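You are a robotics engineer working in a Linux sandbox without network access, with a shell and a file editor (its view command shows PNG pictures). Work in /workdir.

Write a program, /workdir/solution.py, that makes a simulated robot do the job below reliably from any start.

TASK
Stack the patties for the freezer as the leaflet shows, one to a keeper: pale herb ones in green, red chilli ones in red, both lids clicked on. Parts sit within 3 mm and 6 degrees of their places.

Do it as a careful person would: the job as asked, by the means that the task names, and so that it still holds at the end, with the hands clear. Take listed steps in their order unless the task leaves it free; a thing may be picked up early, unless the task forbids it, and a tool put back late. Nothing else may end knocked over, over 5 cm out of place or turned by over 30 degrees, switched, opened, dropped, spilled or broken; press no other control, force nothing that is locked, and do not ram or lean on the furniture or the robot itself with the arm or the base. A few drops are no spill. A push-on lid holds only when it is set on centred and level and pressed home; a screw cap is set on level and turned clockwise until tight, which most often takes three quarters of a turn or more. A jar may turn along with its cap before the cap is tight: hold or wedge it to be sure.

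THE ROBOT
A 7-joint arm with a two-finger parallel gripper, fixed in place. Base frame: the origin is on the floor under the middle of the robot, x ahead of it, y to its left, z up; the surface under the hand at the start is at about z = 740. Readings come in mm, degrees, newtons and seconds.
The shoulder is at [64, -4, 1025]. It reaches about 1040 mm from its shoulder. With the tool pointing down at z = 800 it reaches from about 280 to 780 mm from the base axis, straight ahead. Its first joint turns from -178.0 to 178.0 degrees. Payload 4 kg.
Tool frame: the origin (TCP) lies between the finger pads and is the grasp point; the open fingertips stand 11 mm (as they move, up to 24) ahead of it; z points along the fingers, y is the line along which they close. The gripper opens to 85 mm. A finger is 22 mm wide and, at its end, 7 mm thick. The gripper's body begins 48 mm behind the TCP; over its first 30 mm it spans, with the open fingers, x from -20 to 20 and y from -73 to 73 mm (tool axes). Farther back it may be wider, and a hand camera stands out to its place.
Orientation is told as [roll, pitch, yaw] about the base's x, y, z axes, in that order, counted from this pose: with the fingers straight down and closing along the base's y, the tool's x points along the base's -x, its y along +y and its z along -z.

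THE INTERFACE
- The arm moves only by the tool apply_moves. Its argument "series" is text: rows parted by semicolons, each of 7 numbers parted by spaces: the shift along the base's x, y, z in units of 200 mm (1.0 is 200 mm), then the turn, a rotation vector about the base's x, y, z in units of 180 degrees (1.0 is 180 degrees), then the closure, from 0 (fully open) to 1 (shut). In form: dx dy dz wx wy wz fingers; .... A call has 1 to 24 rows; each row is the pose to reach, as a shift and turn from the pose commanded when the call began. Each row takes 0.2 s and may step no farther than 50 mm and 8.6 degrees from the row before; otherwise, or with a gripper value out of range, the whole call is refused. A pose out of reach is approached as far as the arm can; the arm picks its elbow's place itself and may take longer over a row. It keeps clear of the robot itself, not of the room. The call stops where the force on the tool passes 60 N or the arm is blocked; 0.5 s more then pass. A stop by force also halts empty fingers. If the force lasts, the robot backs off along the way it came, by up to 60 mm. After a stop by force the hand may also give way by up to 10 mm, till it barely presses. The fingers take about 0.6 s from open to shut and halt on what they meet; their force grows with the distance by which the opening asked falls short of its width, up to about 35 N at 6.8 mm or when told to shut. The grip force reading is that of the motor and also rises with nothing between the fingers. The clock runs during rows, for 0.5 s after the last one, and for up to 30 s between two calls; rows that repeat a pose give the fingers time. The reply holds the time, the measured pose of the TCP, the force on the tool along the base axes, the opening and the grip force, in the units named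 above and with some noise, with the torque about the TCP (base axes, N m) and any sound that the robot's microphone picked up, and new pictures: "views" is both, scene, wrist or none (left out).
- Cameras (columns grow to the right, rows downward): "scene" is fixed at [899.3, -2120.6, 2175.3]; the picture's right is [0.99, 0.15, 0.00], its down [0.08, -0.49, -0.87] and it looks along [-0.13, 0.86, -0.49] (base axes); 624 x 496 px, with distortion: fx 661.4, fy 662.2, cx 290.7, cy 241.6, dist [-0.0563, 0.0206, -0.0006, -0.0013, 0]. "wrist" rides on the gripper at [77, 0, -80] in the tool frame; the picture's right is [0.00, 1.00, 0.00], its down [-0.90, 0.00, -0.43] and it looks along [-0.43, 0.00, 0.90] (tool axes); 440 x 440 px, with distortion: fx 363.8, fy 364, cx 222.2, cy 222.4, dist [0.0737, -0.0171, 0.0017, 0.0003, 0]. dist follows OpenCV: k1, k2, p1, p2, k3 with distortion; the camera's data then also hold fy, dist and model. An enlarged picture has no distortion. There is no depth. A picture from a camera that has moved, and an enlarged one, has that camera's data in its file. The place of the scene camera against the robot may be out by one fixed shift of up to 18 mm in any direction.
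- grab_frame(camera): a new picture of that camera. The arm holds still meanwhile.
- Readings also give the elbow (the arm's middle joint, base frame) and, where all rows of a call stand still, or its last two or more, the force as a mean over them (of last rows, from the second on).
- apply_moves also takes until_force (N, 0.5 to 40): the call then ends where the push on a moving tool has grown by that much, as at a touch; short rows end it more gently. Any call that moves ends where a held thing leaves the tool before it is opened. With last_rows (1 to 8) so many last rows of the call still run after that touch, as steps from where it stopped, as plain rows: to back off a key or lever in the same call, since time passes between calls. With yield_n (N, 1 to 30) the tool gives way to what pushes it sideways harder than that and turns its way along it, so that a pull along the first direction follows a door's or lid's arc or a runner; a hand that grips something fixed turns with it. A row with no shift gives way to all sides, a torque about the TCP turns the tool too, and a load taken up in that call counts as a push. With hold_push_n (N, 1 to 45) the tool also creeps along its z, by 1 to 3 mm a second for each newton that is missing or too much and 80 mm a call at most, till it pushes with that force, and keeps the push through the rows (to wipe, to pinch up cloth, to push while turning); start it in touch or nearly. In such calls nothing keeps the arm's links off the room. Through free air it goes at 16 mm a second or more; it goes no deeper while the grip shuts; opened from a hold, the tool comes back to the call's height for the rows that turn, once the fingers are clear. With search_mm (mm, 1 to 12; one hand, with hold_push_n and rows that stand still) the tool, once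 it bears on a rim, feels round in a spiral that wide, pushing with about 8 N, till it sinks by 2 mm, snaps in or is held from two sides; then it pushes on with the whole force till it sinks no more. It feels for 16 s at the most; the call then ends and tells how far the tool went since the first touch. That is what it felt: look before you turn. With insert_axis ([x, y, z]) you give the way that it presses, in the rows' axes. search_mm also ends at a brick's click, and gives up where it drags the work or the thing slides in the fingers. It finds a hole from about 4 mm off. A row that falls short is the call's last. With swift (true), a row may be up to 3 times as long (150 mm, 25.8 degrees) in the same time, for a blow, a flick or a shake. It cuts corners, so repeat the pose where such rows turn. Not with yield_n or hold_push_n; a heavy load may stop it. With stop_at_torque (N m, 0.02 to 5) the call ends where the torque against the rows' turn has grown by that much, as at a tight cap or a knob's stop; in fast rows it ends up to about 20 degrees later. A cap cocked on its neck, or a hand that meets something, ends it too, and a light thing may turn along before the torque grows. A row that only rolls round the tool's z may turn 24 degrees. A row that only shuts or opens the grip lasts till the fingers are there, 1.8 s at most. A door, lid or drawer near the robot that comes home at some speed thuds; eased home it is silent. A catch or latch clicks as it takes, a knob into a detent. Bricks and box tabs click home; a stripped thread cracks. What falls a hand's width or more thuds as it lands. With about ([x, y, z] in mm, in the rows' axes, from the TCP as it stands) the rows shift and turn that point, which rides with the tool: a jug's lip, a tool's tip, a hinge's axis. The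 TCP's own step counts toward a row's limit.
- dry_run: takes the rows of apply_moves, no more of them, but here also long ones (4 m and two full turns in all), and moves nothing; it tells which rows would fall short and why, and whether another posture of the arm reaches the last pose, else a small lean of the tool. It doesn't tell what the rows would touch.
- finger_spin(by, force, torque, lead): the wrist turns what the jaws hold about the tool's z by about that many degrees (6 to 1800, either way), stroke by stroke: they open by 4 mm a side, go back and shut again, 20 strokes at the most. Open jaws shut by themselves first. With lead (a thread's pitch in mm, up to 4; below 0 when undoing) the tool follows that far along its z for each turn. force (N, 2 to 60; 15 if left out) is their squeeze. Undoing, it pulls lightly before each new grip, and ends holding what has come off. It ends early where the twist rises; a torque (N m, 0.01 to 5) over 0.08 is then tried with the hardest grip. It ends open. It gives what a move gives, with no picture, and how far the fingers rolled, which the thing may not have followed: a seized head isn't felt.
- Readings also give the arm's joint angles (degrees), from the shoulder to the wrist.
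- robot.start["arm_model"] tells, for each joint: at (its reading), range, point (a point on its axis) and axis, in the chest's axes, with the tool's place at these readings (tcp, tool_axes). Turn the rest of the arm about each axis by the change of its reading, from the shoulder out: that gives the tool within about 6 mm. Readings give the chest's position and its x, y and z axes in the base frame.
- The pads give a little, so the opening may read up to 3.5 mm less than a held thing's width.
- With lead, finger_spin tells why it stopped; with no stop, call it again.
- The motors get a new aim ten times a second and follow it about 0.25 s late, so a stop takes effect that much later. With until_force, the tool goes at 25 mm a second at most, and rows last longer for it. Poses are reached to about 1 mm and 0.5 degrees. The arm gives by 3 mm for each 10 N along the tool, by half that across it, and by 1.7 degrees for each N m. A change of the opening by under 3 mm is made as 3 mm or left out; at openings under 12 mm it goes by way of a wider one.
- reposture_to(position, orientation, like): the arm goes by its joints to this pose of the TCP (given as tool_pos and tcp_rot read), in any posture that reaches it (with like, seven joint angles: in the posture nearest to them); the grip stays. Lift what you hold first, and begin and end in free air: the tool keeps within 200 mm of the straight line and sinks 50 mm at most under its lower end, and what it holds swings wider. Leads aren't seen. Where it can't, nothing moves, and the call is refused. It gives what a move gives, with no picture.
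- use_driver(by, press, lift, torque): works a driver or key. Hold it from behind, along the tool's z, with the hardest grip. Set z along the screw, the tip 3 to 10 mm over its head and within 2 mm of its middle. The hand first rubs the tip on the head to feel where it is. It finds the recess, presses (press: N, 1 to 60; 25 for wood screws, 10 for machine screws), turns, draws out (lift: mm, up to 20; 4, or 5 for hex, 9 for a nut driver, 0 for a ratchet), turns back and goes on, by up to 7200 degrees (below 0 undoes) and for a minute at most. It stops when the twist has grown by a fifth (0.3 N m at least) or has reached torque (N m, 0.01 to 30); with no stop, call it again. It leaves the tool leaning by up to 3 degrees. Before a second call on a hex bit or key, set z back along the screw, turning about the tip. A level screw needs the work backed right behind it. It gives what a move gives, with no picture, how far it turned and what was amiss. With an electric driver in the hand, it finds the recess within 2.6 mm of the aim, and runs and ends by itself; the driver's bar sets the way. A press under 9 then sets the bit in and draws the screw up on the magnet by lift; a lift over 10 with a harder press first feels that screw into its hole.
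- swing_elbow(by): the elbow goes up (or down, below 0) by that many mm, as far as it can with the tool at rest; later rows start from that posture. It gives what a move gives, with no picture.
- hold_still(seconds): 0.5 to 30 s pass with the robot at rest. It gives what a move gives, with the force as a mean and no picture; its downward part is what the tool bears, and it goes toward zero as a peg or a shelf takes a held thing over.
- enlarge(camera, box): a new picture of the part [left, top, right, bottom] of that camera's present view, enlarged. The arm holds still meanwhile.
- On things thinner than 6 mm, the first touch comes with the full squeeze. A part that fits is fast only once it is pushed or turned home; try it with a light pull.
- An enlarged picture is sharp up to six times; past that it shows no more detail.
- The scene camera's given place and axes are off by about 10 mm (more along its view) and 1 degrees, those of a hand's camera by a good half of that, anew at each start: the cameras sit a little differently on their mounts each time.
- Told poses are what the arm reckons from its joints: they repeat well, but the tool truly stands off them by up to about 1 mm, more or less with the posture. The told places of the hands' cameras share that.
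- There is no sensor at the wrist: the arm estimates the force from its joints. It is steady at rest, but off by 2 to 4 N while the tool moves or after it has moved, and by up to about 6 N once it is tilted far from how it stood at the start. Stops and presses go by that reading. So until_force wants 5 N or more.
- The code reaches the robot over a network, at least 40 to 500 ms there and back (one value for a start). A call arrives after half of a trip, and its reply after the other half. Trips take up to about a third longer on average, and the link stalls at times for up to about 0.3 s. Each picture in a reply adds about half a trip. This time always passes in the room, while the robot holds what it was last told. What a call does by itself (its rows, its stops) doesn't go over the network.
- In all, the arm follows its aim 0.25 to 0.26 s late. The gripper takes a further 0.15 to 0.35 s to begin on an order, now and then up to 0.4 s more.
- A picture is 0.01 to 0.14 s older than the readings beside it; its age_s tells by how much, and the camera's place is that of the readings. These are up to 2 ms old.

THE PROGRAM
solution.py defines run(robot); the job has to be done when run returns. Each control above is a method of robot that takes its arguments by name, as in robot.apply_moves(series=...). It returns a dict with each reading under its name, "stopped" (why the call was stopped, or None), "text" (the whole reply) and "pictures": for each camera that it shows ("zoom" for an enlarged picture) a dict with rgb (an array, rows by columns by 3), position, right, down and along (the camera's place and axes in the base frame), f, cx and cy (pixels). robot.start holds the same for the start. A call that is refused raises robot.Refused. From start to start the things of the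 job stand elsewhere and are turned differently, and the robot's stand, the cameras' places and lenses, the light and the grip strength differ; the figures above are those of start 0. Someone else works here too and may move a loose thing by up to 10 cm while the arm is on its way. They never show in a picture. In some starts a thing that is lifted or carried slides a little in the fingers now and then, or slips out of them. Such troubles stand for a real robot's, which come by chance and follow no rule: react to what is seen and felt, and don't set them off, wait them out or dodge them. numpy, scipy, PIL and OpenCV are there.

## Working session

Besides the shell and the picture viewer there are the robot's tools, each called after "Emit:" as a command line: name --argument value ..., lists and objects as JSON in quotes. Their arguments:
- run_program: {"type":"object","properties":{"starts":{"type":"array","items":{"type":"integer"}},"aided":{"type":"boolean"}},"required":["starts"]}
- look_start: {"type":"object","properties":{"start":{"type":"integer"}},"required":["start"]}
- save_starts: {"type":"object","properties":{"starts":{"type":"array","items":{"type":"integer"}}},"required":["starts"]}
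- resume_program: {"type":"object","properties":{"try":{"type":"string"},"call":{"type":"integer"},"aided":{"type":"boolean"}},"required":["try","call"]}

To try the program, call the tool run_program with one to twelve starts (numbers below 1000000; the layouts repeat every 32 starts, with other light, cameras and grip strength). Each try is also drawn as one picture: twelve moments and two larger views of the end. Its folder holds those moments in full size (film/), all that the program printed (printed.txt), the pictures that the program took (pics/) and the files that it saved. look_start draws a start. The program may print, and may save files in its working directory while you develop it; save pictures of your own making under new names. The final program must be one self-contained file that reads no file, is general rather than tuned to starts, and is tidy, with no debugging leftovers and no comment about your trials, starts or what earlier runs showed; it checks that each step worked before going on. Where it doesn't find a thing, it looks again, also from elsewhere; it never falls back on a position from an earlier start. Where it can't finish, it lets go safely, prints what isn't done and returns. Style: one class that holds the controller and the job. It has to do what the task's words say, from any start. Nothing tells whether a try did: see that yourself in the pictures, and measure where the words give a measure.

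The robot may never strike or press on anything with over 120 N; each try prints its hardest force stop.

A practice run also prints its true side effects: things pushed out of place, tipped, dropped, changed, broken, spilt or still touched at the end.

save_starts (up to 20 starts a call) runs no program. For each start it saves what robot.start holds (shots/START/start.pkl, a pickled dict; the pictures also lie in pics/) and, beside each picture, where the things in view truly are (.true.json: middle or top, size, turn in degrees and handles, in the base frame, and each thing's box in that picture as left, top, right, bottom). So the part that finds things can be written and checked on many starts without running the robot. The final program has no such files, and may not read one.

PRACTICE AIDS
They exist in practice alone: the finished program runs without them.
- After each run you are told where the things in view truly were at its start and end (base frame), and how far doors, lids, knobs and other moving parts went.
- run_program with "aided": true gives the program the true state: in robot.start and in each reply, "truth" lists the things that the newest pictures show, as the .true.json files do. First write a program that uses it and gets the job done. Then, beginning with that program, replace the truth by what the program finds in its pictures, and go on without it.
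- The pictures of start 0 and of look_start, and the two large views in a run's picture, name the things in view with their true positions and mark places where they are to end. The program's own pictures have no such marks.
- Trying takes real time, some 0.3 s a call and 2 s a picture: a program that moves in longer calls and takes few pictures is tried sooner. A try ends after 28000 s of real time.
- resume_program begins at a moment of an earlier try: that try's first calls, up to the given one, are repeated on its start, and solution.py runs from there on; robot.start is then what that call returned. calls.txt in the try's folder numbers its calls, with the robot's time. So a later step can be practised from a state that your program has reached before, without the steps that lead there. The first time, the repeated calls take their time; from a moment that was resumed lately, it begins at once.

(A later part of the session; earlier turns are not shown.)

View /workdir/dev/s.png

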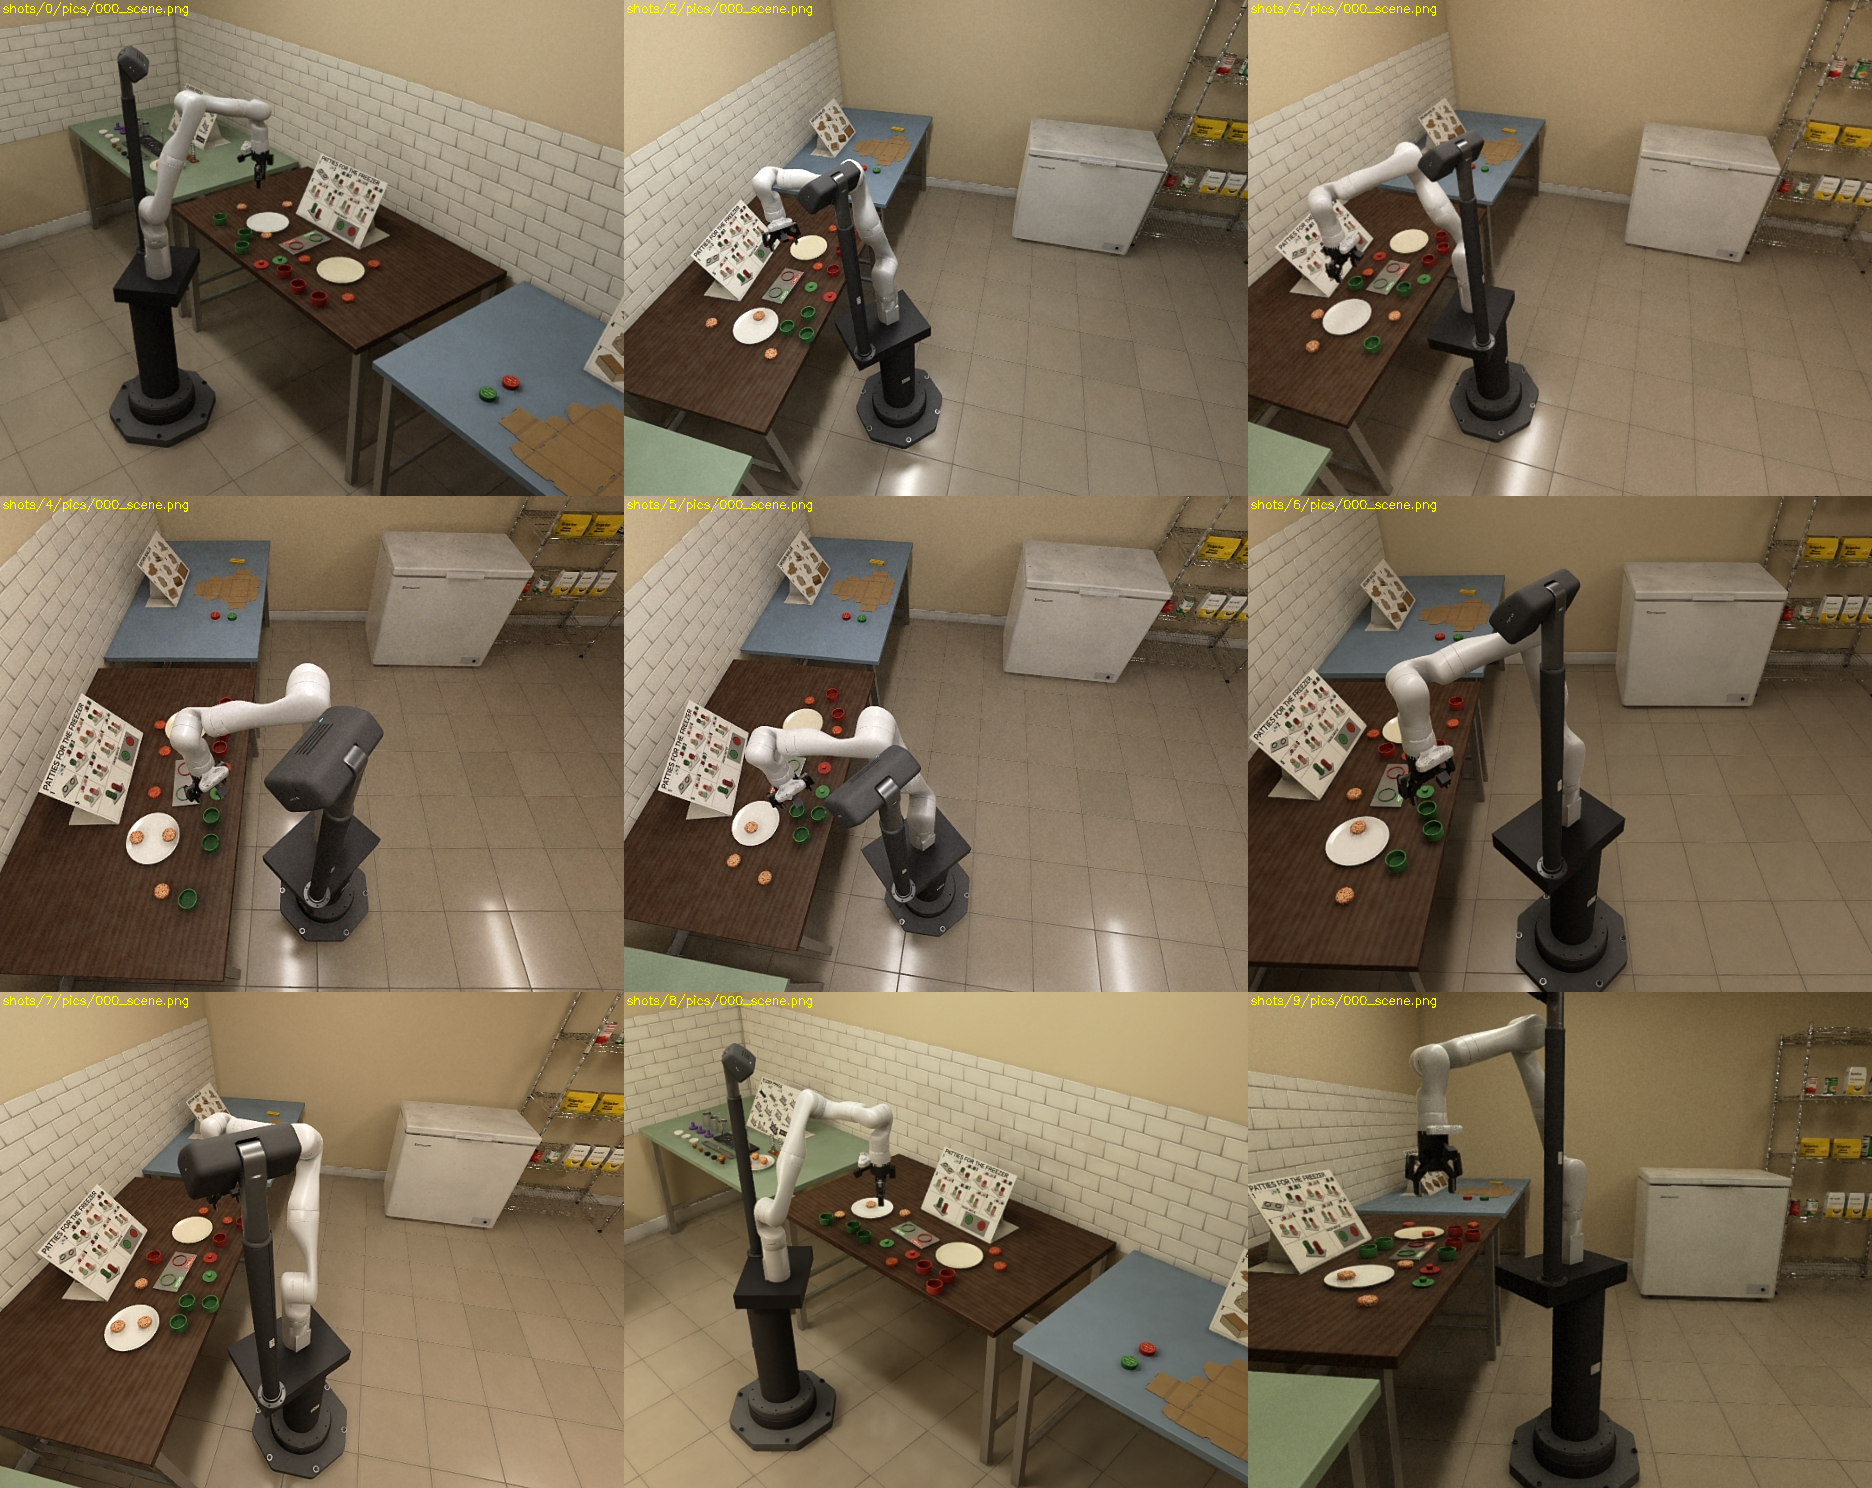

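View /workdir/dev/w.png

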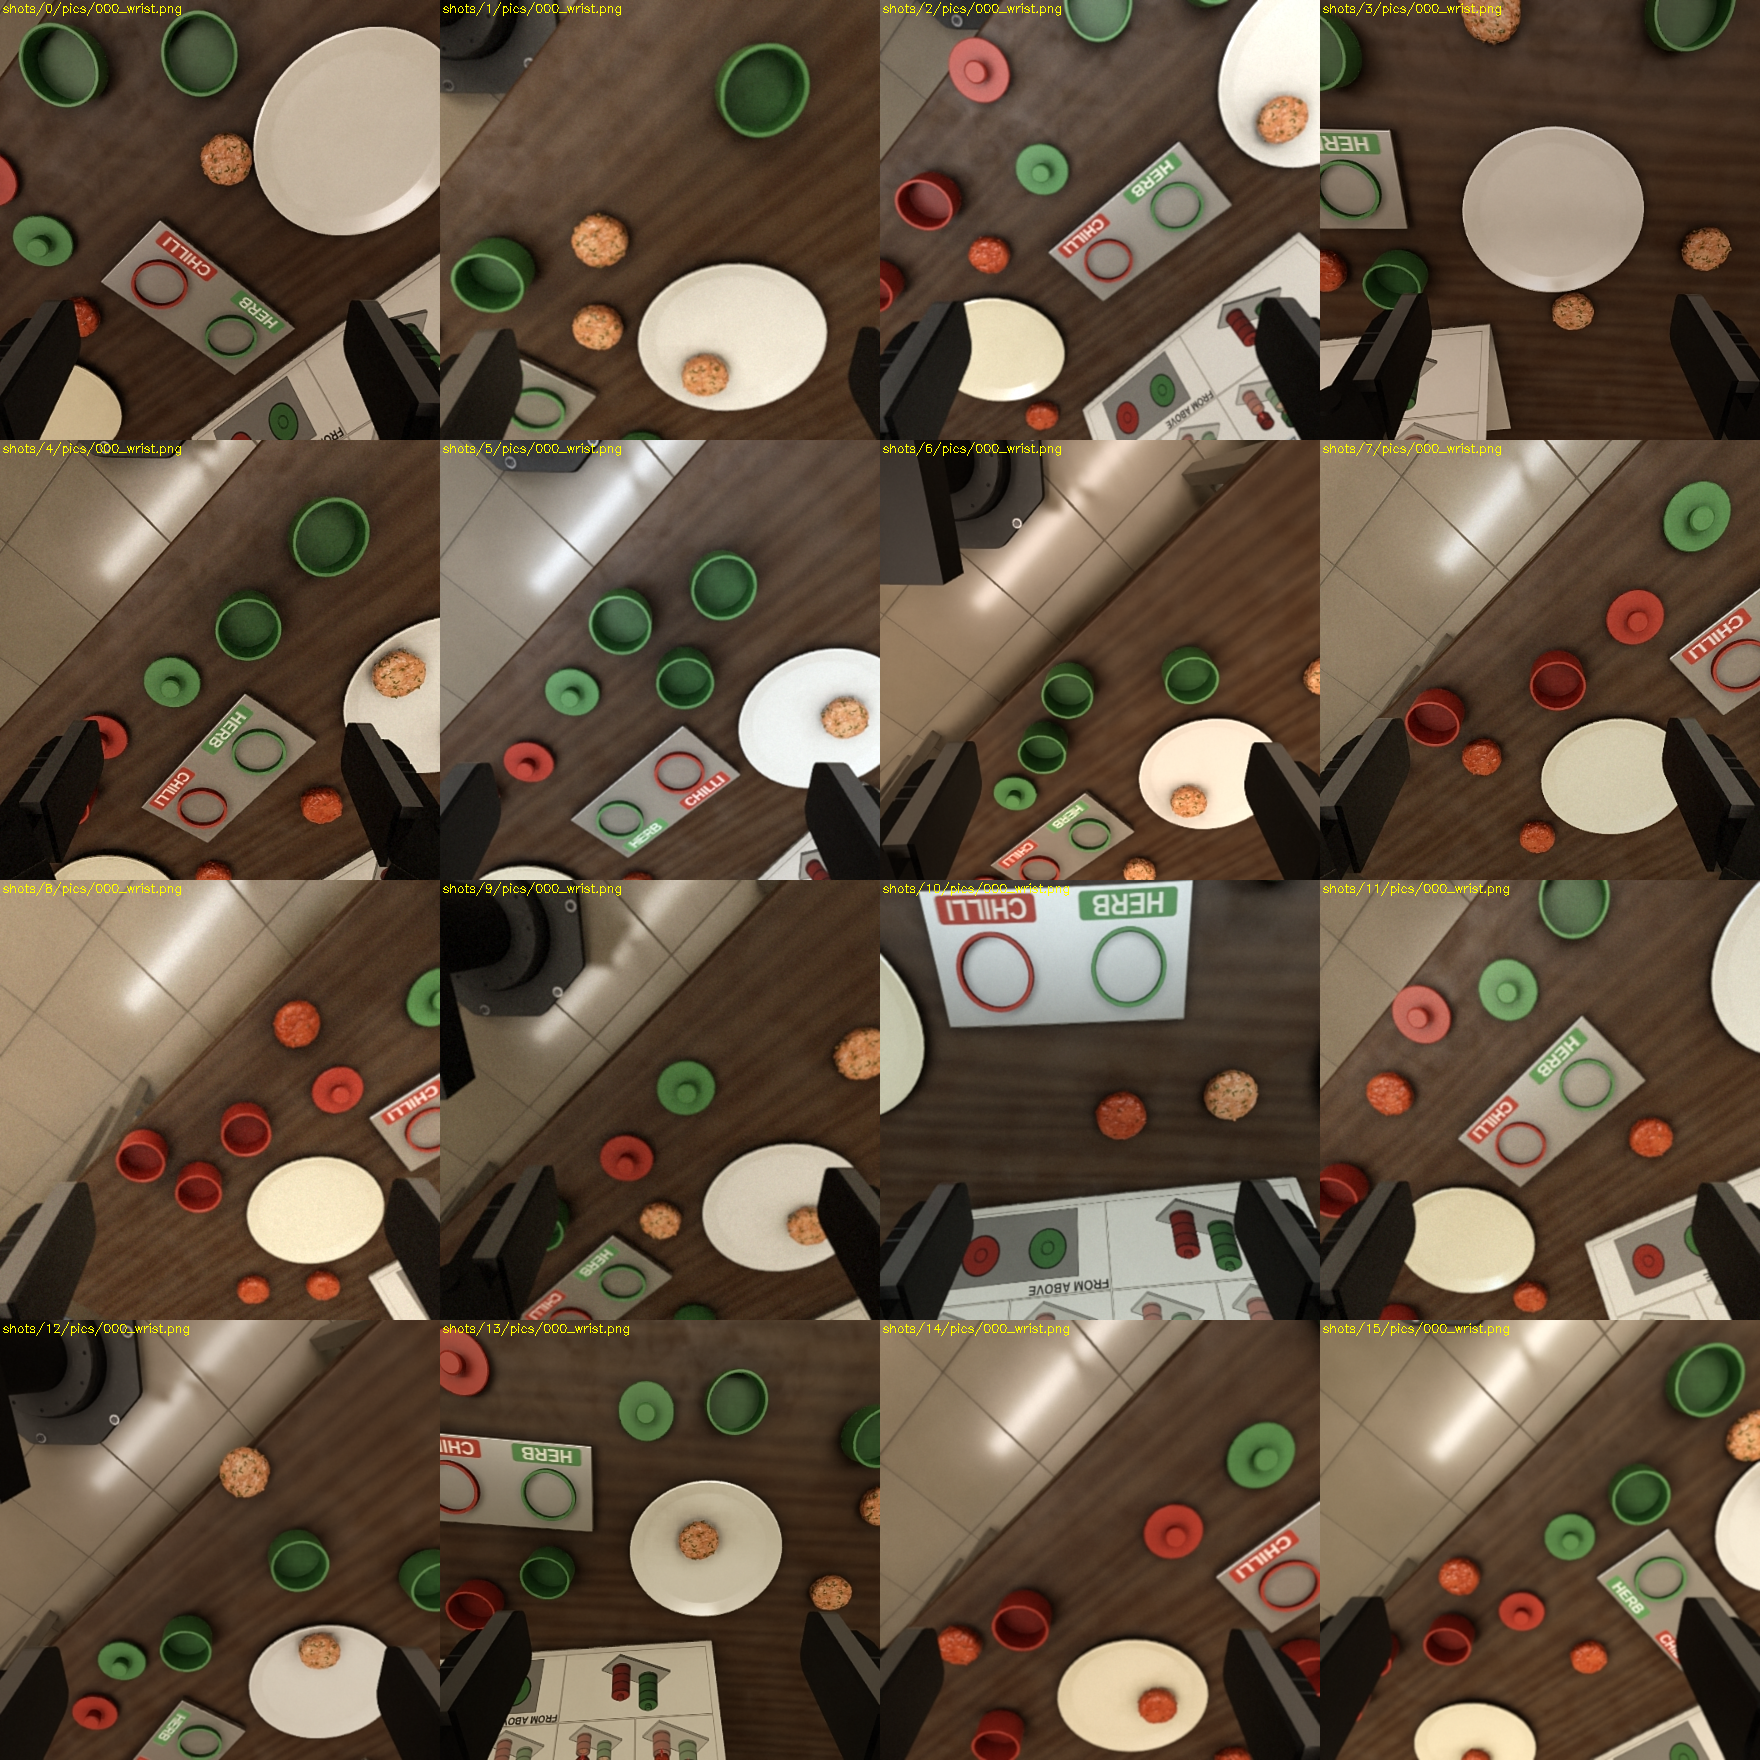

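```bash
cd /workdir && cat > dev/base.py <<'E'
import numpy as np, cv2, pickle
from scipy.spatial.transform import Rotation as Rot
DOWN=np.diag([-1.,1.,-1.])
class Arm:
    def __init__(s,robot):
        s.r=robot; s.last=robot.start
        s.p=np.array(robot.start['tool_pos'],float)
        s.R=Rot.from_euler('xyz',robot.start['tcp_rot'],degrees=True)
        s.g=0.0; s.n=0
    def go(s,p=None,R=None,g=None,step=45,views=None,**kw):
        p=s.p if p is None else np.array(p,float); R=s.R if R is None else R
        if g is not None: s.g=g
        while True:
            d=p-s.p; w=(R*s.R.inv()).as_rotvec(degrees=True)
            n=int(max(1,np.ceil(np.linalg.norm(d)/step),np.ceil(np.linalg.norm(w)/8)))
            m=min(n,24)
            rows=';'.join(' '.join('%.6f'%v for v in [*(d*k/n/200),*(w*k/n/180),s.g]) for k in range(1,m+1))
            a=dict(kw)
            if views and m==n: a['views']=views
            s.last=s.r.apply_moves(series=rows,**a)
            s.p=s.p+d*m/n; s.R=Rot.from_rotvec(w*m/n,degrees=True)*s.R
            if m==n or s.last['stopped']: break
        return s.last
    def show(s,tag=''):
        l=s.last
        print(tag,'t',l['time'],'pos',l['tool_pos'],'cmd',s.p.round(1),'rot',l['tcp_rot'],'F',l['contact_force'],'w',l['grip_width'],'ff',l['finger_force'],'stop',l['stopped'],l.get('sound'))
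def ori(yaw,tilt=0):
    return Rot.from_euler('z',yaw,degrees=True)*Rot.from_euler('y',-tilt,degrees=True)
E
cat dev/base.py > solution.py; cat >> solution.py <<'E'
def run(robot):
    a=Arm(robot)
    print(robot.start['truth'])
    r=a.go([520,-130,1020],ori(0,30),views='wrist'); print(r['text']); print(r.keys())
    r=robot.enlarge(camera='wrist',box=[0,100,220,320]); print(r['text']); print({k:v for k,v in r['pictures']['zoom'].items() if k!='rgb'}, r['pictures']['zoom']['rgb'].shape)
    r=robot.enlarge(camera='wrist',box=[220,100,440,320])
    r=robot.enlarge(camera='wrist',box=[110,100,330,320])
    r=a.go([540,-130,1060],ori(0,38),views='wrist')
    r=robot.enlarge(camera='wrist',box=[0,60,220,280])
    r=robot.enlarge(camera='wrist',box=[220,60,440,280])
    r=a.go([480,-177,880],ori(0,0),views='wrist')
    r=a.go([430,-177,830],ori(0,0),views='wrist')
    r=a.go([385,-12,850],ori(0,0),views='wrist')
    r=a.go([385,-12,810],ori(0,0),views='wrist')
    r=a.go([333,-99,810],ori(0,0),views='wrist')
    r=a.go([592,-19,810],ori(0,0),views='wrist')
    a.show()
E
```

```text
(no output)
```

Emit:
run_program --starts '[10]' --aided true

```text
start 10: the program ran to its end; ended at 19 s after 13 calls; force stops 0; side effects: none; picture: runs/003_start10/film.png
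truly, at the start (base frame, mm): keeper holder middle [469.0, -177.0, 749.0], turned -88.0 degrees; green keeper middle [385.0, -12.0, 758.0], turned 84.0 degrees; herb patty middle [371.0, 251.0, 749.0], turned 3.0 degrees; green keeper middle [328.0, 78.0, 758.0], turned -57.0 degrees; herb patty middle [611.0, 139.0, 756.0], turned -52.0 degrees; green keeper middle [294.0, -21.0, 758.0], turned 0.0 degrees; herb patty middle [592.0, -19.0, 749.0], turned -72.0 degrees; red keeper middle [331.0, -297.0, 758.0], turned 16.0 degrees; chilli patty middle [614.0, -125.0, 749.0], turned -93.0 degrees; red keeper middle [365.0, -398.0, 758.0], turned 73.0 degrees; chilli patty middle [468.0, -578.0, 749.0], turned 21.0 degrees; chilli patty middle [485.0, -417.0, 754.0], turned -63.0 degrees; green lid middle [333.0, -99.0, 752.0], turned 86.0 degrees; red lid middle [320.0, -186.0, 752.0], turned -64.0 degrees; leaflet middle [814.0, -130.0, 873.0], turned -83.0 degrees; patty plate middle [521.0, -398.0, 747.0], turned 88.0 degrees
truly, at the end (base frame, mm): keeper holder middle [469.0, -177.0, 749.0], turned -88.0 degrees; green keeper middle [385.0, -12.0, 758.0], turned 84.0 degrees; herb patty middle [371.0, 251.0, 749.0], turned 3.0 degrees; green keeper middle [328.0, 78.0, 758.0], turned -57.0 degrees; herb patty middle [611.0, 139.0, 756.0], turned -52.0 degrees; green keeper middle [294.0, -21.0, 758.0], turned 0.0 degrees; herb patty middle [592.0, -19.0, 749.0], turned -72.0 degrees; chilli patty middle [614.0, -125.0, 749.0], turned -93.0 degrees; red keeper middle [365.0, -398.0, 758.0], turned 73.0 degrees; chilli patty middle [468.0, -578.0, 749.0], turned 21.0 degrees; red keeper middle [365.0, -511.0, 758.0], turned -37.0 degrees; green lid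 middle [333.0, -99.0, 752.0], turned 86.0 degrees; red lid middle [320.0, -186.0, 752.0], turned -64.0 degrees; patty plate middle [553.0, 154.0, 747.0], turned 82.0 degrees; leaflet middle [814.0, -130.0, 873.0], turned -83.0 degrees; patty plate middle [521.0, -398.0, 747.0], turned 88.0 degrees
.0]}, {'name': 'herb patty', 'centre': [592.0, -19.0, 749.0], 'size': [51.0, 51.0, 19.0], 'yaw': -72.0, 'tilt': 0, 'foot_top_z': [740.0, 759.0]}, {'name': 'red keeper', 'centre': [331.0, -297.0, 758.0], 'size': [60.0, 60.0, 36.0], 'yaw': 16.0, 'tilt': 0, 'foot_top_z': [740.0, 776.0]}, {'name': 'chilli patty', 'centre': [614.0, -125.0, 749.0], 'size': [51.0, 51.0, 19.0], 'yaw': -93.0, 'tilt': 0, 'foot_top_z': [740.0, 759.0]}, {'name': 'red keeper', 'centre': [365.0, -398.0, 758.0], 'size': [60.0, 60.0, 36.0], 'yaw': 73.0, 'tilt': 0, 'foot_top_z': [740.0, 776.0]}, {'name': 'chilli patty', 'centre': [468.0, -578.0, 749.0], 'size': [51.0, 51.0, 19.0], 'yaw': 21.0, 'tilt': 0, 'foot_top_z': [740.0, 759.0]}, {'name': 'chilli patty', 'centre': [485.0, -417.0, 754.0], 'size': [51.0, 51.0, 19.0], 'yaw': -63.0, 'tilt': 0, 'foot_top_z': [745.0, 764.0]}, {'name': 'green lid', 'centre': [333.0, -99.0, 752.0], 'size': [60.0, 60.0, 24.0], 'yaw': 86.0, 'tilt': 0, 'foot_top_z': [740.0, 764.0]}, {'name': 'red lid', 'centre': [320.0, -186.0, 752.0], 'size': [60.0, 60.0, 24.0], 'yaw': -64.0, 'tilt': 0, 'foot_top_z': [740.0, 764.0]}, {'name': 'leaflet', 'centre': [814.0, -130.0, 873.0], 'size': [420.0, 193.0, 265.0], 'yaw': -83.0, 'tilt': 0, 'foot_top_z': [740.0, 1005.0]}, {'name': 'patty plate', 'centre': [521.0, -398.0, 747.0], 'size': [190.0, 190.0, 14.0], 'yaw': 88.0, 'tilt': 0, 'foot_top_z': [740.0, 753.0]}]
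time: 1.6
tool_pos: [519.4, -130.3, 1020.3]
tcp_rot: [0.3, -30.0, 0.1]
contact_force: [-0.3, 0.2, 0.2]
ft_torque: [0.14, -0.13, -0.12]
grip_width: 85.1
finger_force: 0.0
joint angles: [12.6, 8.7, 41.7, 112.5, -32.4, 38.1, -130.7]
elbow: [126.9, 8.2, 1440.0]
joints allow a turn about the tool's z of: [70.0, -320.0]
chest position: [-0.3, -0.1, 1024.8]
chest axes: [[1.0, 0.0, 0.0001], [0.0, 1.0, 0.0], [-0.0001, 0.0, 1.0]]
dict_keys(['stopped', 'text', 'time', 'tool_pos', 'tcp_rot', 'contact_force', 'ft_torque', 'grip_width', 'finger_force', 'joint angles', 'elbow', "joints allow a turn about the tool's z of", 'chest position', 'chest axes', 'truth', 'pictures'])
2.01 times; it has an f, cx and cy of its own
{'position': array([ 412.9, -130.1, 1050.9]), 'right': array([-0.0064,  1.    ,  0.0027]), 'down': array([0.5683, 0.0013, 0.8228]), 'along': array([ 0.8228,  0.0068, -0.5683]), 'f': 732.8, 'cx': 439.3, 'cy': 244.8, 'age_s': 0.033} (440, 440, 3)
 t 18.1 pos [591.9, -18.7, 809.5] cmd [592. -19. 810.] rot [-0.2, 0.3, 0.2] F [-0.1, 0.9, -0.5] w 85.1 ff 0.1 stop None None
```

```bash
cd /workdir && ls runs/003_start10 runs/003_start10/pics; cat runs/003_start10/calls.txt | cut -c1-200; python3 - <<'E'
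import cv2,glob,numpy as np
fs=sorted(glob.glob('runs/003_start10/pics/*.png'))
fs=[f for f in fs if '000_' not in f]
ims=[cv2.resize(cv2.rotate(cv2.imread(f),cv2.ROTATE_180),(660,660),interpolation=cv2.INTER_CUBIC) for f in fs]
cv2.imwrite('dev/a.png',np.vstack([np.hstack([ims[0],ims[2],ims[1]]),np.hstack([ims[4],ims[6],ims[5]])]))
ims=[cv2.resize(cv2.imread(f),(660,660),interpolation=cv2.INTER_CUBIC) for f in fs]
cv2.imwrite('dev/b.png',np.vstack([np.hstack(ims[7:10]),np.hstack(ims[10:13])]))
E
```

```text
runs/003_start10:
calls.txt
film
film.png
pics
printed.txt
solution.py

runs/003_start10/pics:
000_scene.json
000_scene.png
000_wrist.json
000_wrist.png
001_wrist.json
001_wrist.png
002_zoom.json
002_zoom.png
003_zoom.json
003_zoom.png
004_zoom.json
004_zoom.png
005_wrist.json
005_wrist.png
007_zoom.json
007_zoom.png
008_zoom.json
008_zoom.png
009_wrist.json
009_wrist.png
010_wrist.json
010_wrist.png
012_wrist.json
012_wrist.png
013_wrist.json
013_wrist.png
014_wrist.json
014_wrist.png
016_wrist.json
016_wrist.png
1 1.6 s apply_moves
2 2.4 s enlarge
3 3.0 s enlarge
4 3.7 s enlarge
5 5.2 s apply_moves
6 5.9 s enlarge
7 6.6 s enlarge
8 8.8 s apply_moves
9 10.3 s apply_moves
10 12.4 s apply_moves
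11 13.7 s apply_moves
12 15.6 s apply_moves
13 18.1 s apply_moves
```

View /workdir/dev/a.png

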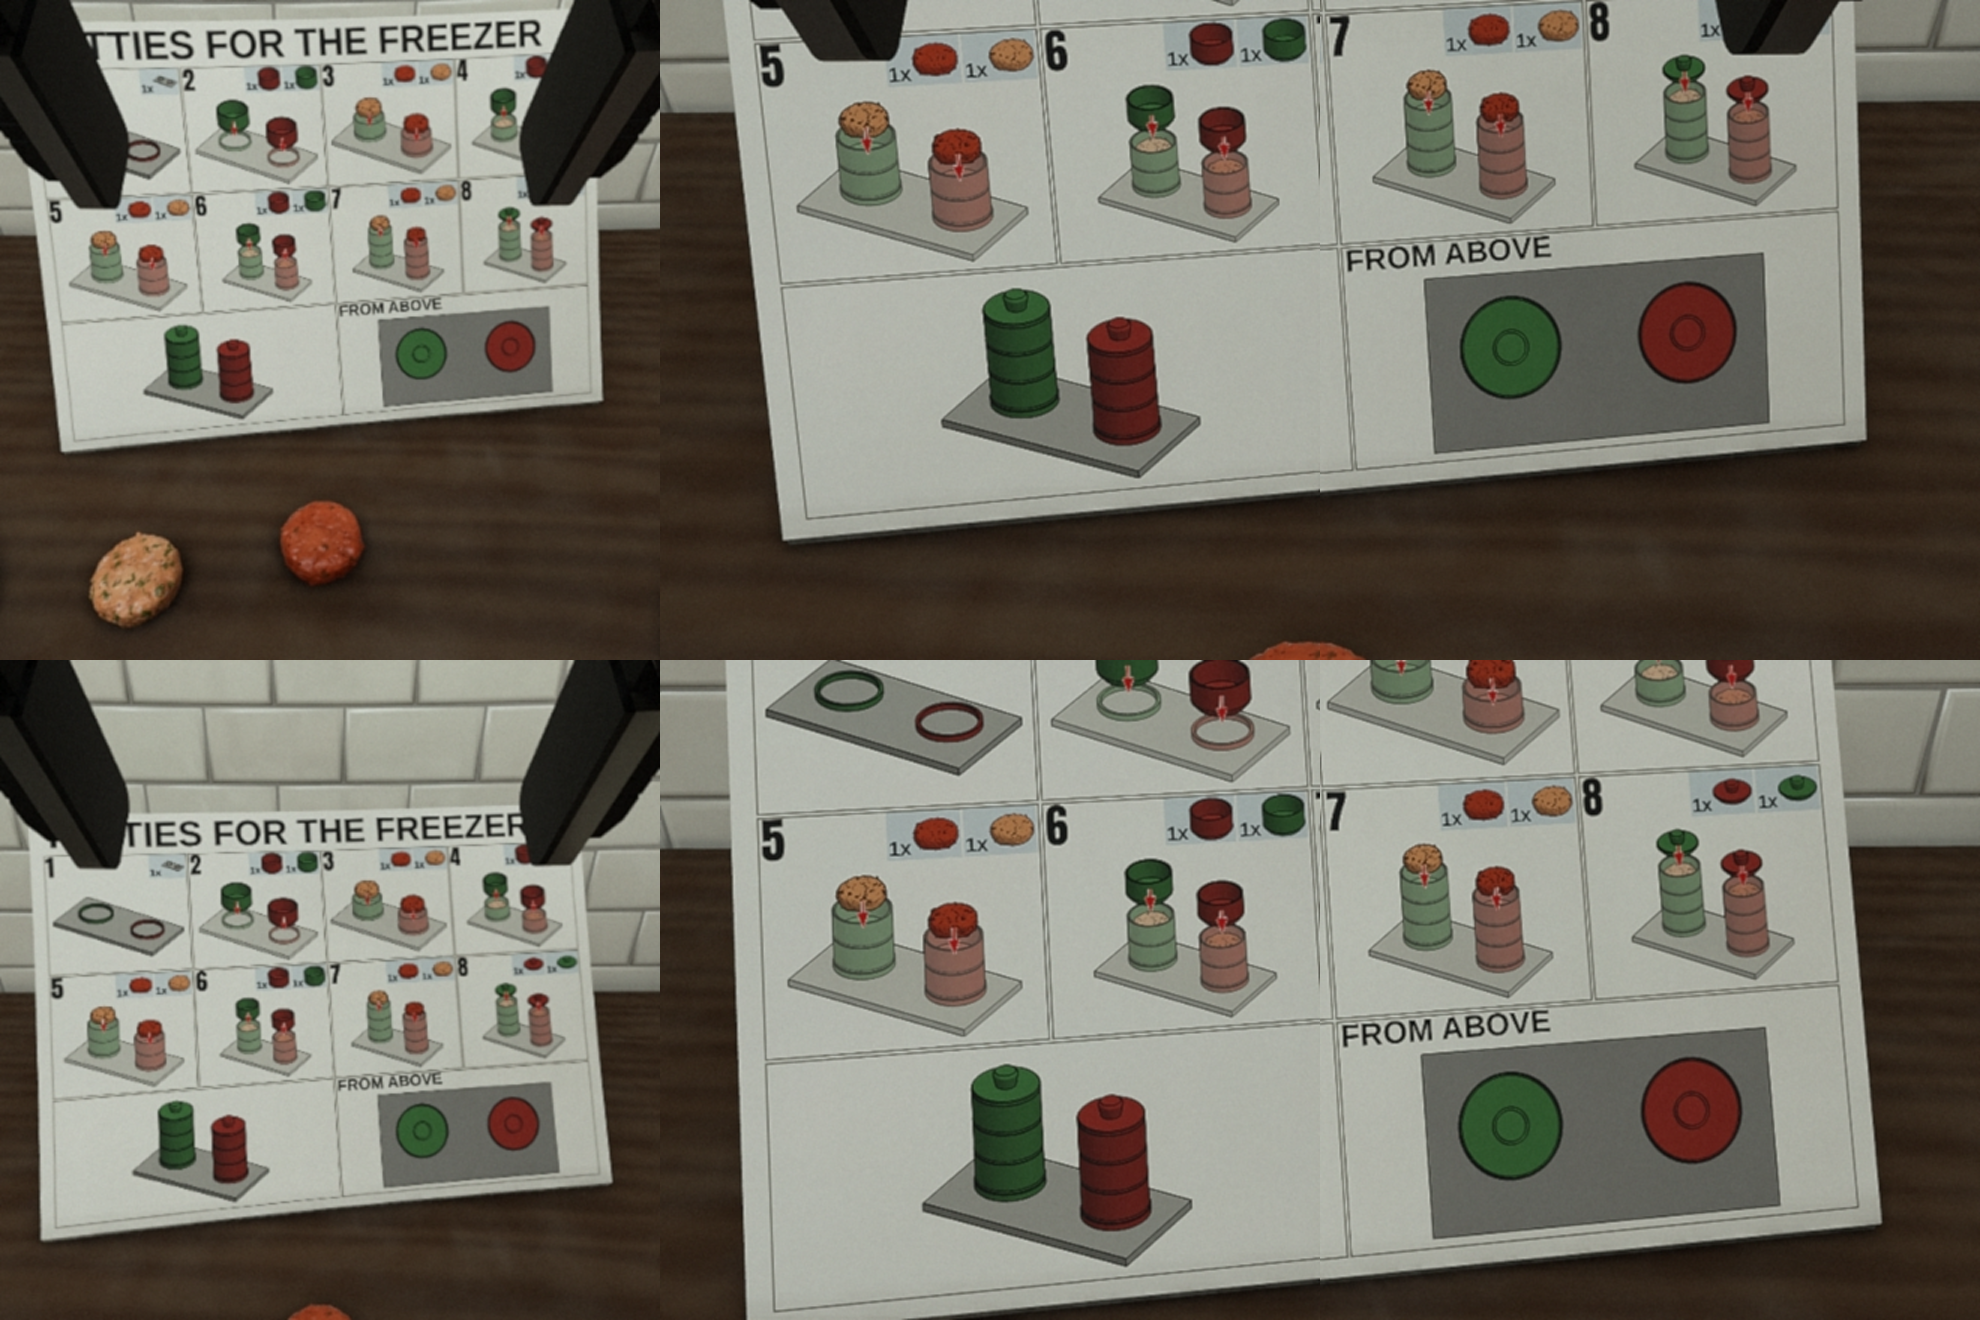

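View /workdir/dev/b.png

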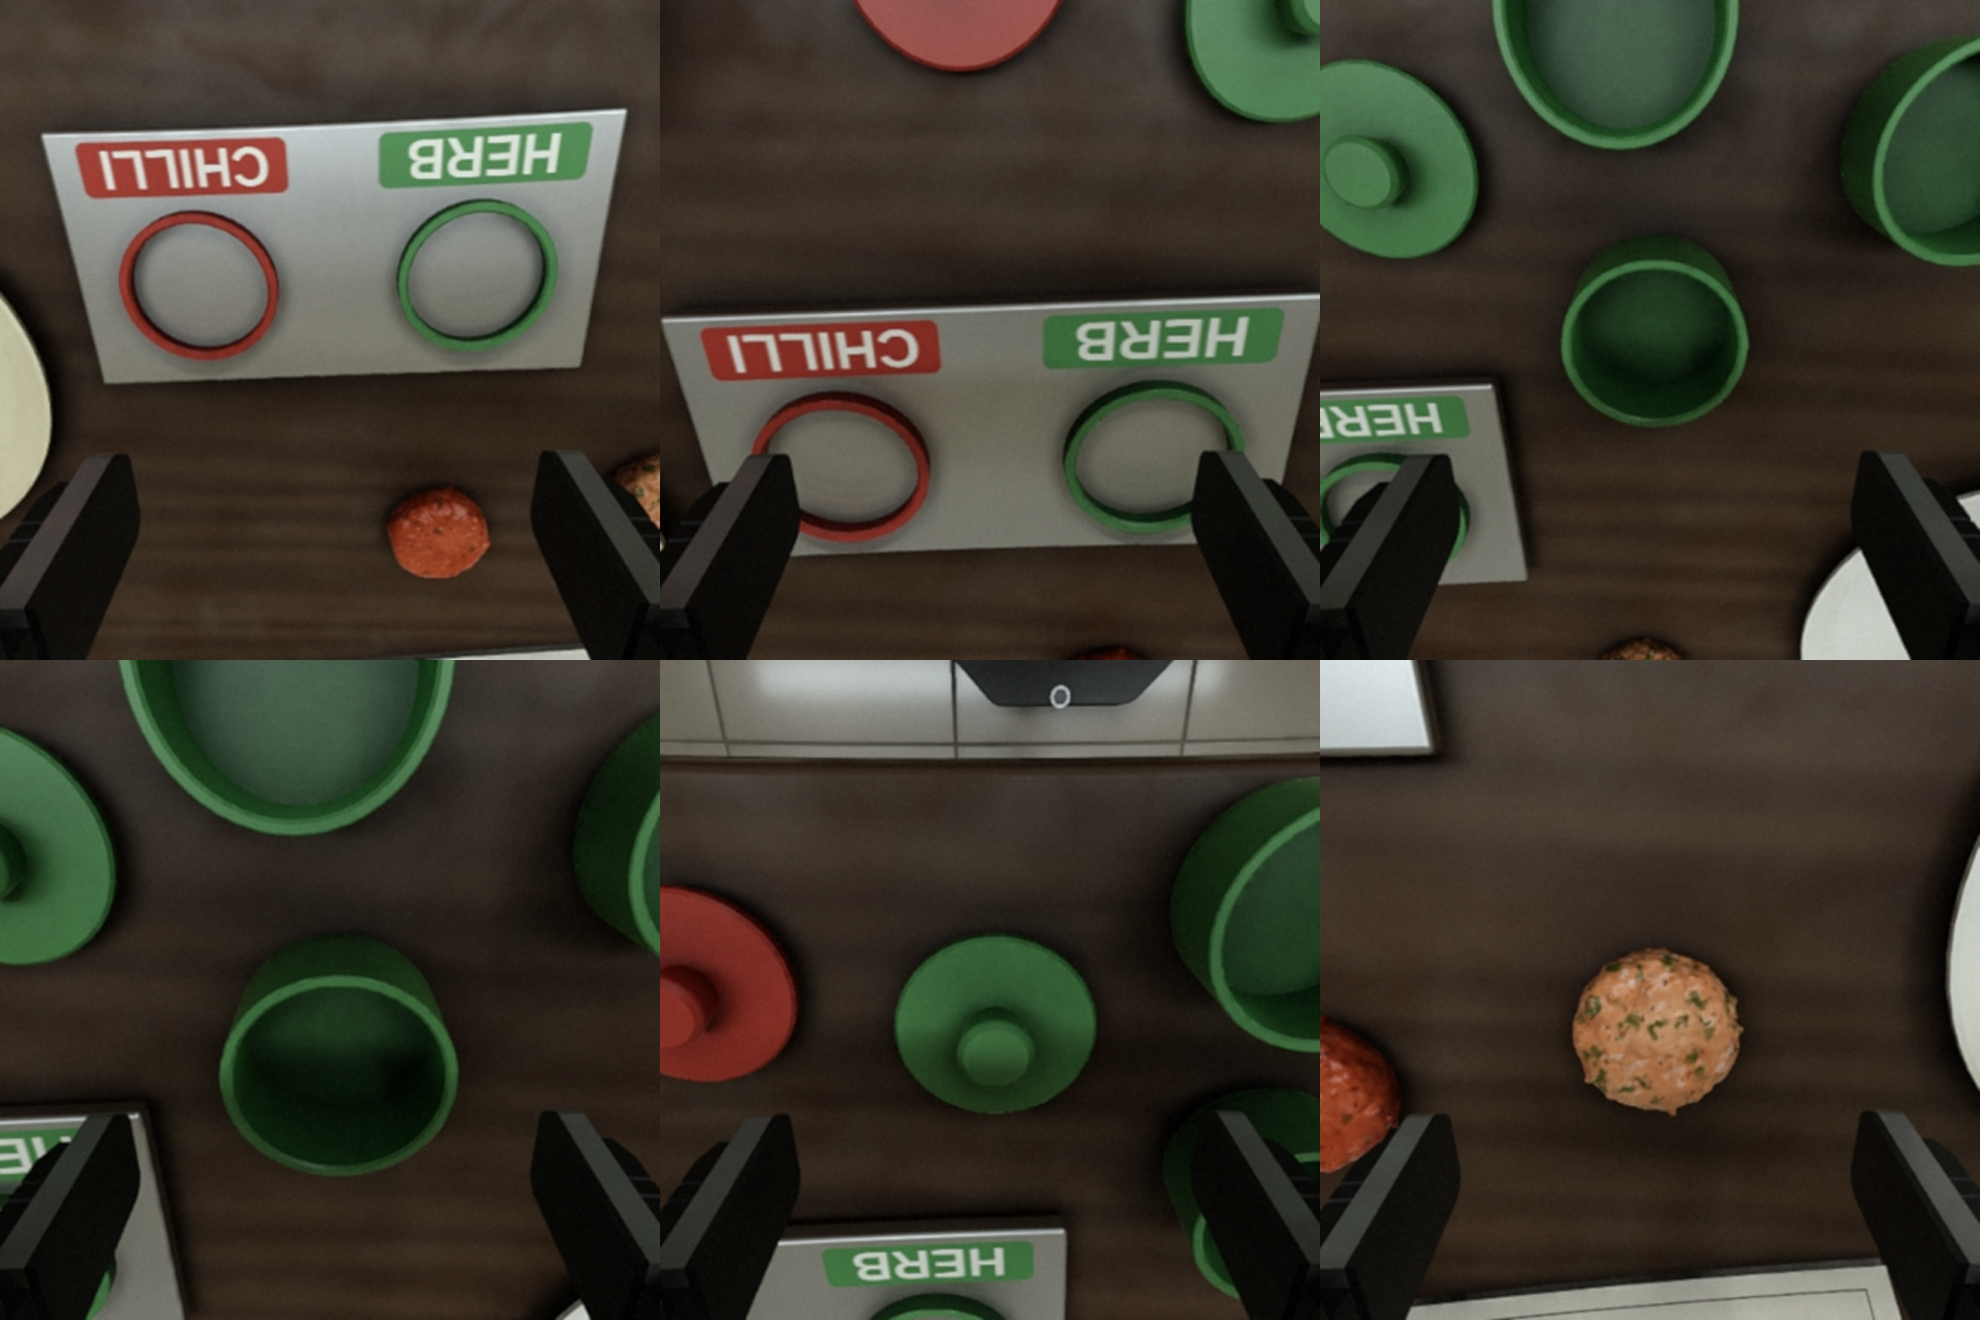

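```bash
cd /workdir && cat > dev/base.py <<'E'
import numpy as np, cv2, pickle
from scipy.spatial.transform import Rotation as Rot
class Arm:
    def __init__(s,robot):
        s.r=robot; s.last=robot.start; s.g=0.0
    @property
    def p(s): return np.array(s.last['tool_pos'],float)
    @property
    def R(s): return Rot.from_euler('xyz',s.last['tcp_rot'],degrees=True)
    def rows(s,rows,**kw):
        s.last=s.r.apply_moves(series=';'.join(' '.join('%.6f'%v for v in [*(np.array(d)/200),*(np.array(w)/180),g]) for d,w,g in rows),**kw)
        return s.last
    def go(s,p=None,R=None,g=None,step=45,views=None,hold=0,**kw):
        p=s.p if p is None else np.array(p,float); R=s.R if R is None else R
        if g is not None: s.g=g
        while True:
            d=p-s.p; w=(R*s.R.inv()).as_rotvec(degrees=True)
            n=int(max(1,np.ceil(np.linalg.norm(d)/step),np.ceil(np.linalg.norm(w)/8)))
            m=min(n,24-hold)
            a=dict(kw)
            if views and m==n: a['views']=views
            s.rows([(d*min(k,m)/n,w*min(k,m)/n,s.g) for k in range(1,m+1+hold)],**a)
            if m==n or s.last['stopped']: break
        return s.last
    def grip(s,w,n=3,**kw):
        s.g=1-w/85
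        return s.rows([((0,0,0),(0,0,0),s.g)]*n,**kw)
    def rel(s,d,step=45,**kw):
        d=np.array(d,float); n=int(max(1,np.ceil(np.linalg.norm(d)/step)))
        return s.rows([(d*k/n,(0,0,0),s.g) for k in range(1,n+1)],**kw)
    def show(s,tag=''):
        l=s.last
        extra=[x for x in l['text'].split('\n') if x.split(':')[0] not in ('time','tool_pos','tcp_rot','contact_force','ft_torque','grip_width','finger_force','joint angles','elbow','chest position','chest axes',"joints allow a turn about the tool's z of",'truth')]
        print(tag,'t',l['time'],'pos',l['tool_pos'],'rot',l['tcp_rot'],'F',l['contact_force'],'w',l['grip_width'],'ff',l['finger_force'],'stop',l['stopped'],extra)
    def truth(s,name=''):
        for t in s.last.get('truth',[]):
            if name in t['name']: print('    ',t['name'],t['centre'],t['yaw'],t['tilt'],t['foot_top_z'],t['size'],{k:v for k,v in t.items() if k not in('name','centre','yaw','tilt','foot_top_z','size','box')})
def ori(yaw,tilt=0):
    """camera on the side of heading yaw; tool leans so that fingers point toward the heading"""
    return Rot.from_euler('z',yaw+180,degrees=True)*Rot.from_euler('y',tilt,degrees=True)
E
cat dev/base.py > solution.py; cat >> solution.py <<'E'
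def run(robot):
    a=Arm(robot)
    a.go([500,-100,1000],ori(90)); a.show(); print(a.last['text'])
E
python3 - <<'E'
import pickle
for i in range(16):
    s=pickle.load(open(f'/workdir/shots/{i}/start.pkl','rb'))
    w=s['pictures']['wrist']
    import numpy as np
    print(i,w['f'],w['fy'],w['cx'],w['cy'],w['dist'],(w['position']-s['tool_pos']).round(1),w['along'],s['joint angles'][6],s['grip_width'])
E
cat dev/base.py > solution.py; cat >> solution.py <<'E'
def run(robot):
    a=Arm(robot)
    a.go([500,-100,1000],ori(90)); a.show(); print(a.last['joint angles'], a.last["joints allow a turn about the tool's z of"])
    a.go([500,-100,1000],ori(0)); a.show(); print(a.last['joint angles'], a.last["joints allow a turn about the tool's z of"])
    a.go([480,20,800],ori(0),views='wrist'); a.show()
    for w in (85,70,60,50,40,20,0):
        a.grip(w,views='wrist' if w in (60,20,0) else 'none'); a.show('w %d'%w)
        a.go([480,10,770],ori(0)); a.show()
        a.rel([0,0,-24],step=1,until_force=5); a.show('touch')
        a.last=robot.hold_still(seconds=0.5); a.show('still')
        a.go([480,10,780],ori(0))
    a.grip(85)
    a.go([480,10,950],ori(0))
    r=robot.dry_run(series='2.3 0 -1 0 0 0 0'); print(r['text'])
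    r=robot.dry_run(series='2.3 0 -1 0 -0.2 0 0'); print(r['text'])
    a.go([600,0,1150],ori(0,25),views='wrist'); a.show(); a.truth()
E
```

```text
0 363.8 364.0 222.2 222.4 [ 0.0737 -0.0171  0.0017  0.0003  0.    ] [-76.4   0.1  80. ] [ 0.4311  0.0016 -0.9024] 135.2 85.1
1 363.8 364.0 222.2 222.4 [ 0.0737 -0.0171  0.0017  0.0003  0.    ] [-77.    0.6  79.8] [ 4.293e-01  6.000e-04 -9.032e-01] 107.2 85.1
2 363.8 364.0 222.2 222.4 [ 0.0737 -0.0171  0.0017  0.0003  0.    ] [-77.1  -0.7  79.8] [ 4.309e-01  1.000e-04 -9.024e-01] 131.9 85.2
3 363.8 364.0 222.2 222.4 [ 0.0737 -0.0171  0.0017  0.0003  0.    ] [-73.    0.4  72.8] [ 4.299e-01 -3.000e-04 -9.029e-01] 140.2 85.1
4 363.8 364.0 222.2 222.4 [ 0.0737 -0.0171  0.0017  0.0003  0.    ] [-77.1  -0.3  79.5] [ 0.4317  0.0018 -0.9021] 136.6 85.2
5 363.8 364.0 222.2 222.4 [ 0.0737 -0.0171  0.0017  0.0003  0.    ] [-77.4   0.5  79.4] [ 0.4287  0.0015 -0.9034] 130.8 85.3
6 363.8 364.0 222.2 222.4 [ 0.0737 -0.0171  0.0017  0.0003  0.    ] [-76.7  -0.5  79.6] [ 0.4294 -0.0012 -0.9031] 102.6 85.2
7 363.8 364.0 222.2 222.4 [ 0.0737 -0.0171  0.0017  0.0003  0.    ] [-77.   -0.2  79.7] [ 4.294e-01 -5.000e-04 -9.031e-01] 151.4 85.1
8 363.8 364.0 222.2 222.4 [ 0.0737 -0.0171  0.0017  0.0003  0.    ] [-76.9   0.1  79.7] [ 0.4319  0.0027 -0.9019] -141.9 85.2
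9 363.8 364.0 222.2 222.4 [ 0.0737 -0.0171  0.0017  0.0003  0.    ] [-77.3  -0.4  79.6] [ 0.4313  0.     -0.9022] 90.9 85.1
10 363.8 364.0 222.2 222.4 [ 0.0737 -0.0171  0.0017  0.0003  0.    ] [-76.7   0.6  79.7] [ 4.284e-01  3.000e-04 -9.036e-01] -144.1 85.1
11 363.8 364.0 222.2 222.4 [ 0.0737 -0.0171  0.0017  0.0003  0.    ] [-76.8   0.4  79.9] [ 4.297e-01 -2.000e-04 -9.029e-01] 140.3 85.1
12 363.8 364.0 222.2 222.4 [ 0.0737 -0.0171  0.0017  0.0003  0.    ] [-76.9   0.9  79.5] [ 4.304e-01 -2.000e-04 -9.027e-01] 96.6 85.3
13 363.8 364.0 222.2 222.4 [ 0.0737 -0.0171  0.0017  0.0003  0.    ] [-77.1   0.6  79.5] [ 4.284e-01 -2.000e-04 -9.036e-01] 141.5 85.0
14 363.8 364.0 222.2 222.4 [ 0.0737 -0.0171  0.0017  0.0003  0.    ] [-76.6  -0.5  79.6] [ 4.304e-01 -4.000e-04 -9.027e-01] 136.8 85.1
15 363.8 364.0 222.2 222.4 [ 0.0737 -0.0171  0.0017  0.0003  0.    ] [-77.1  -1.   79.6] [ 0.4326  0.0014 -0.9016] 137.1 85.3
```

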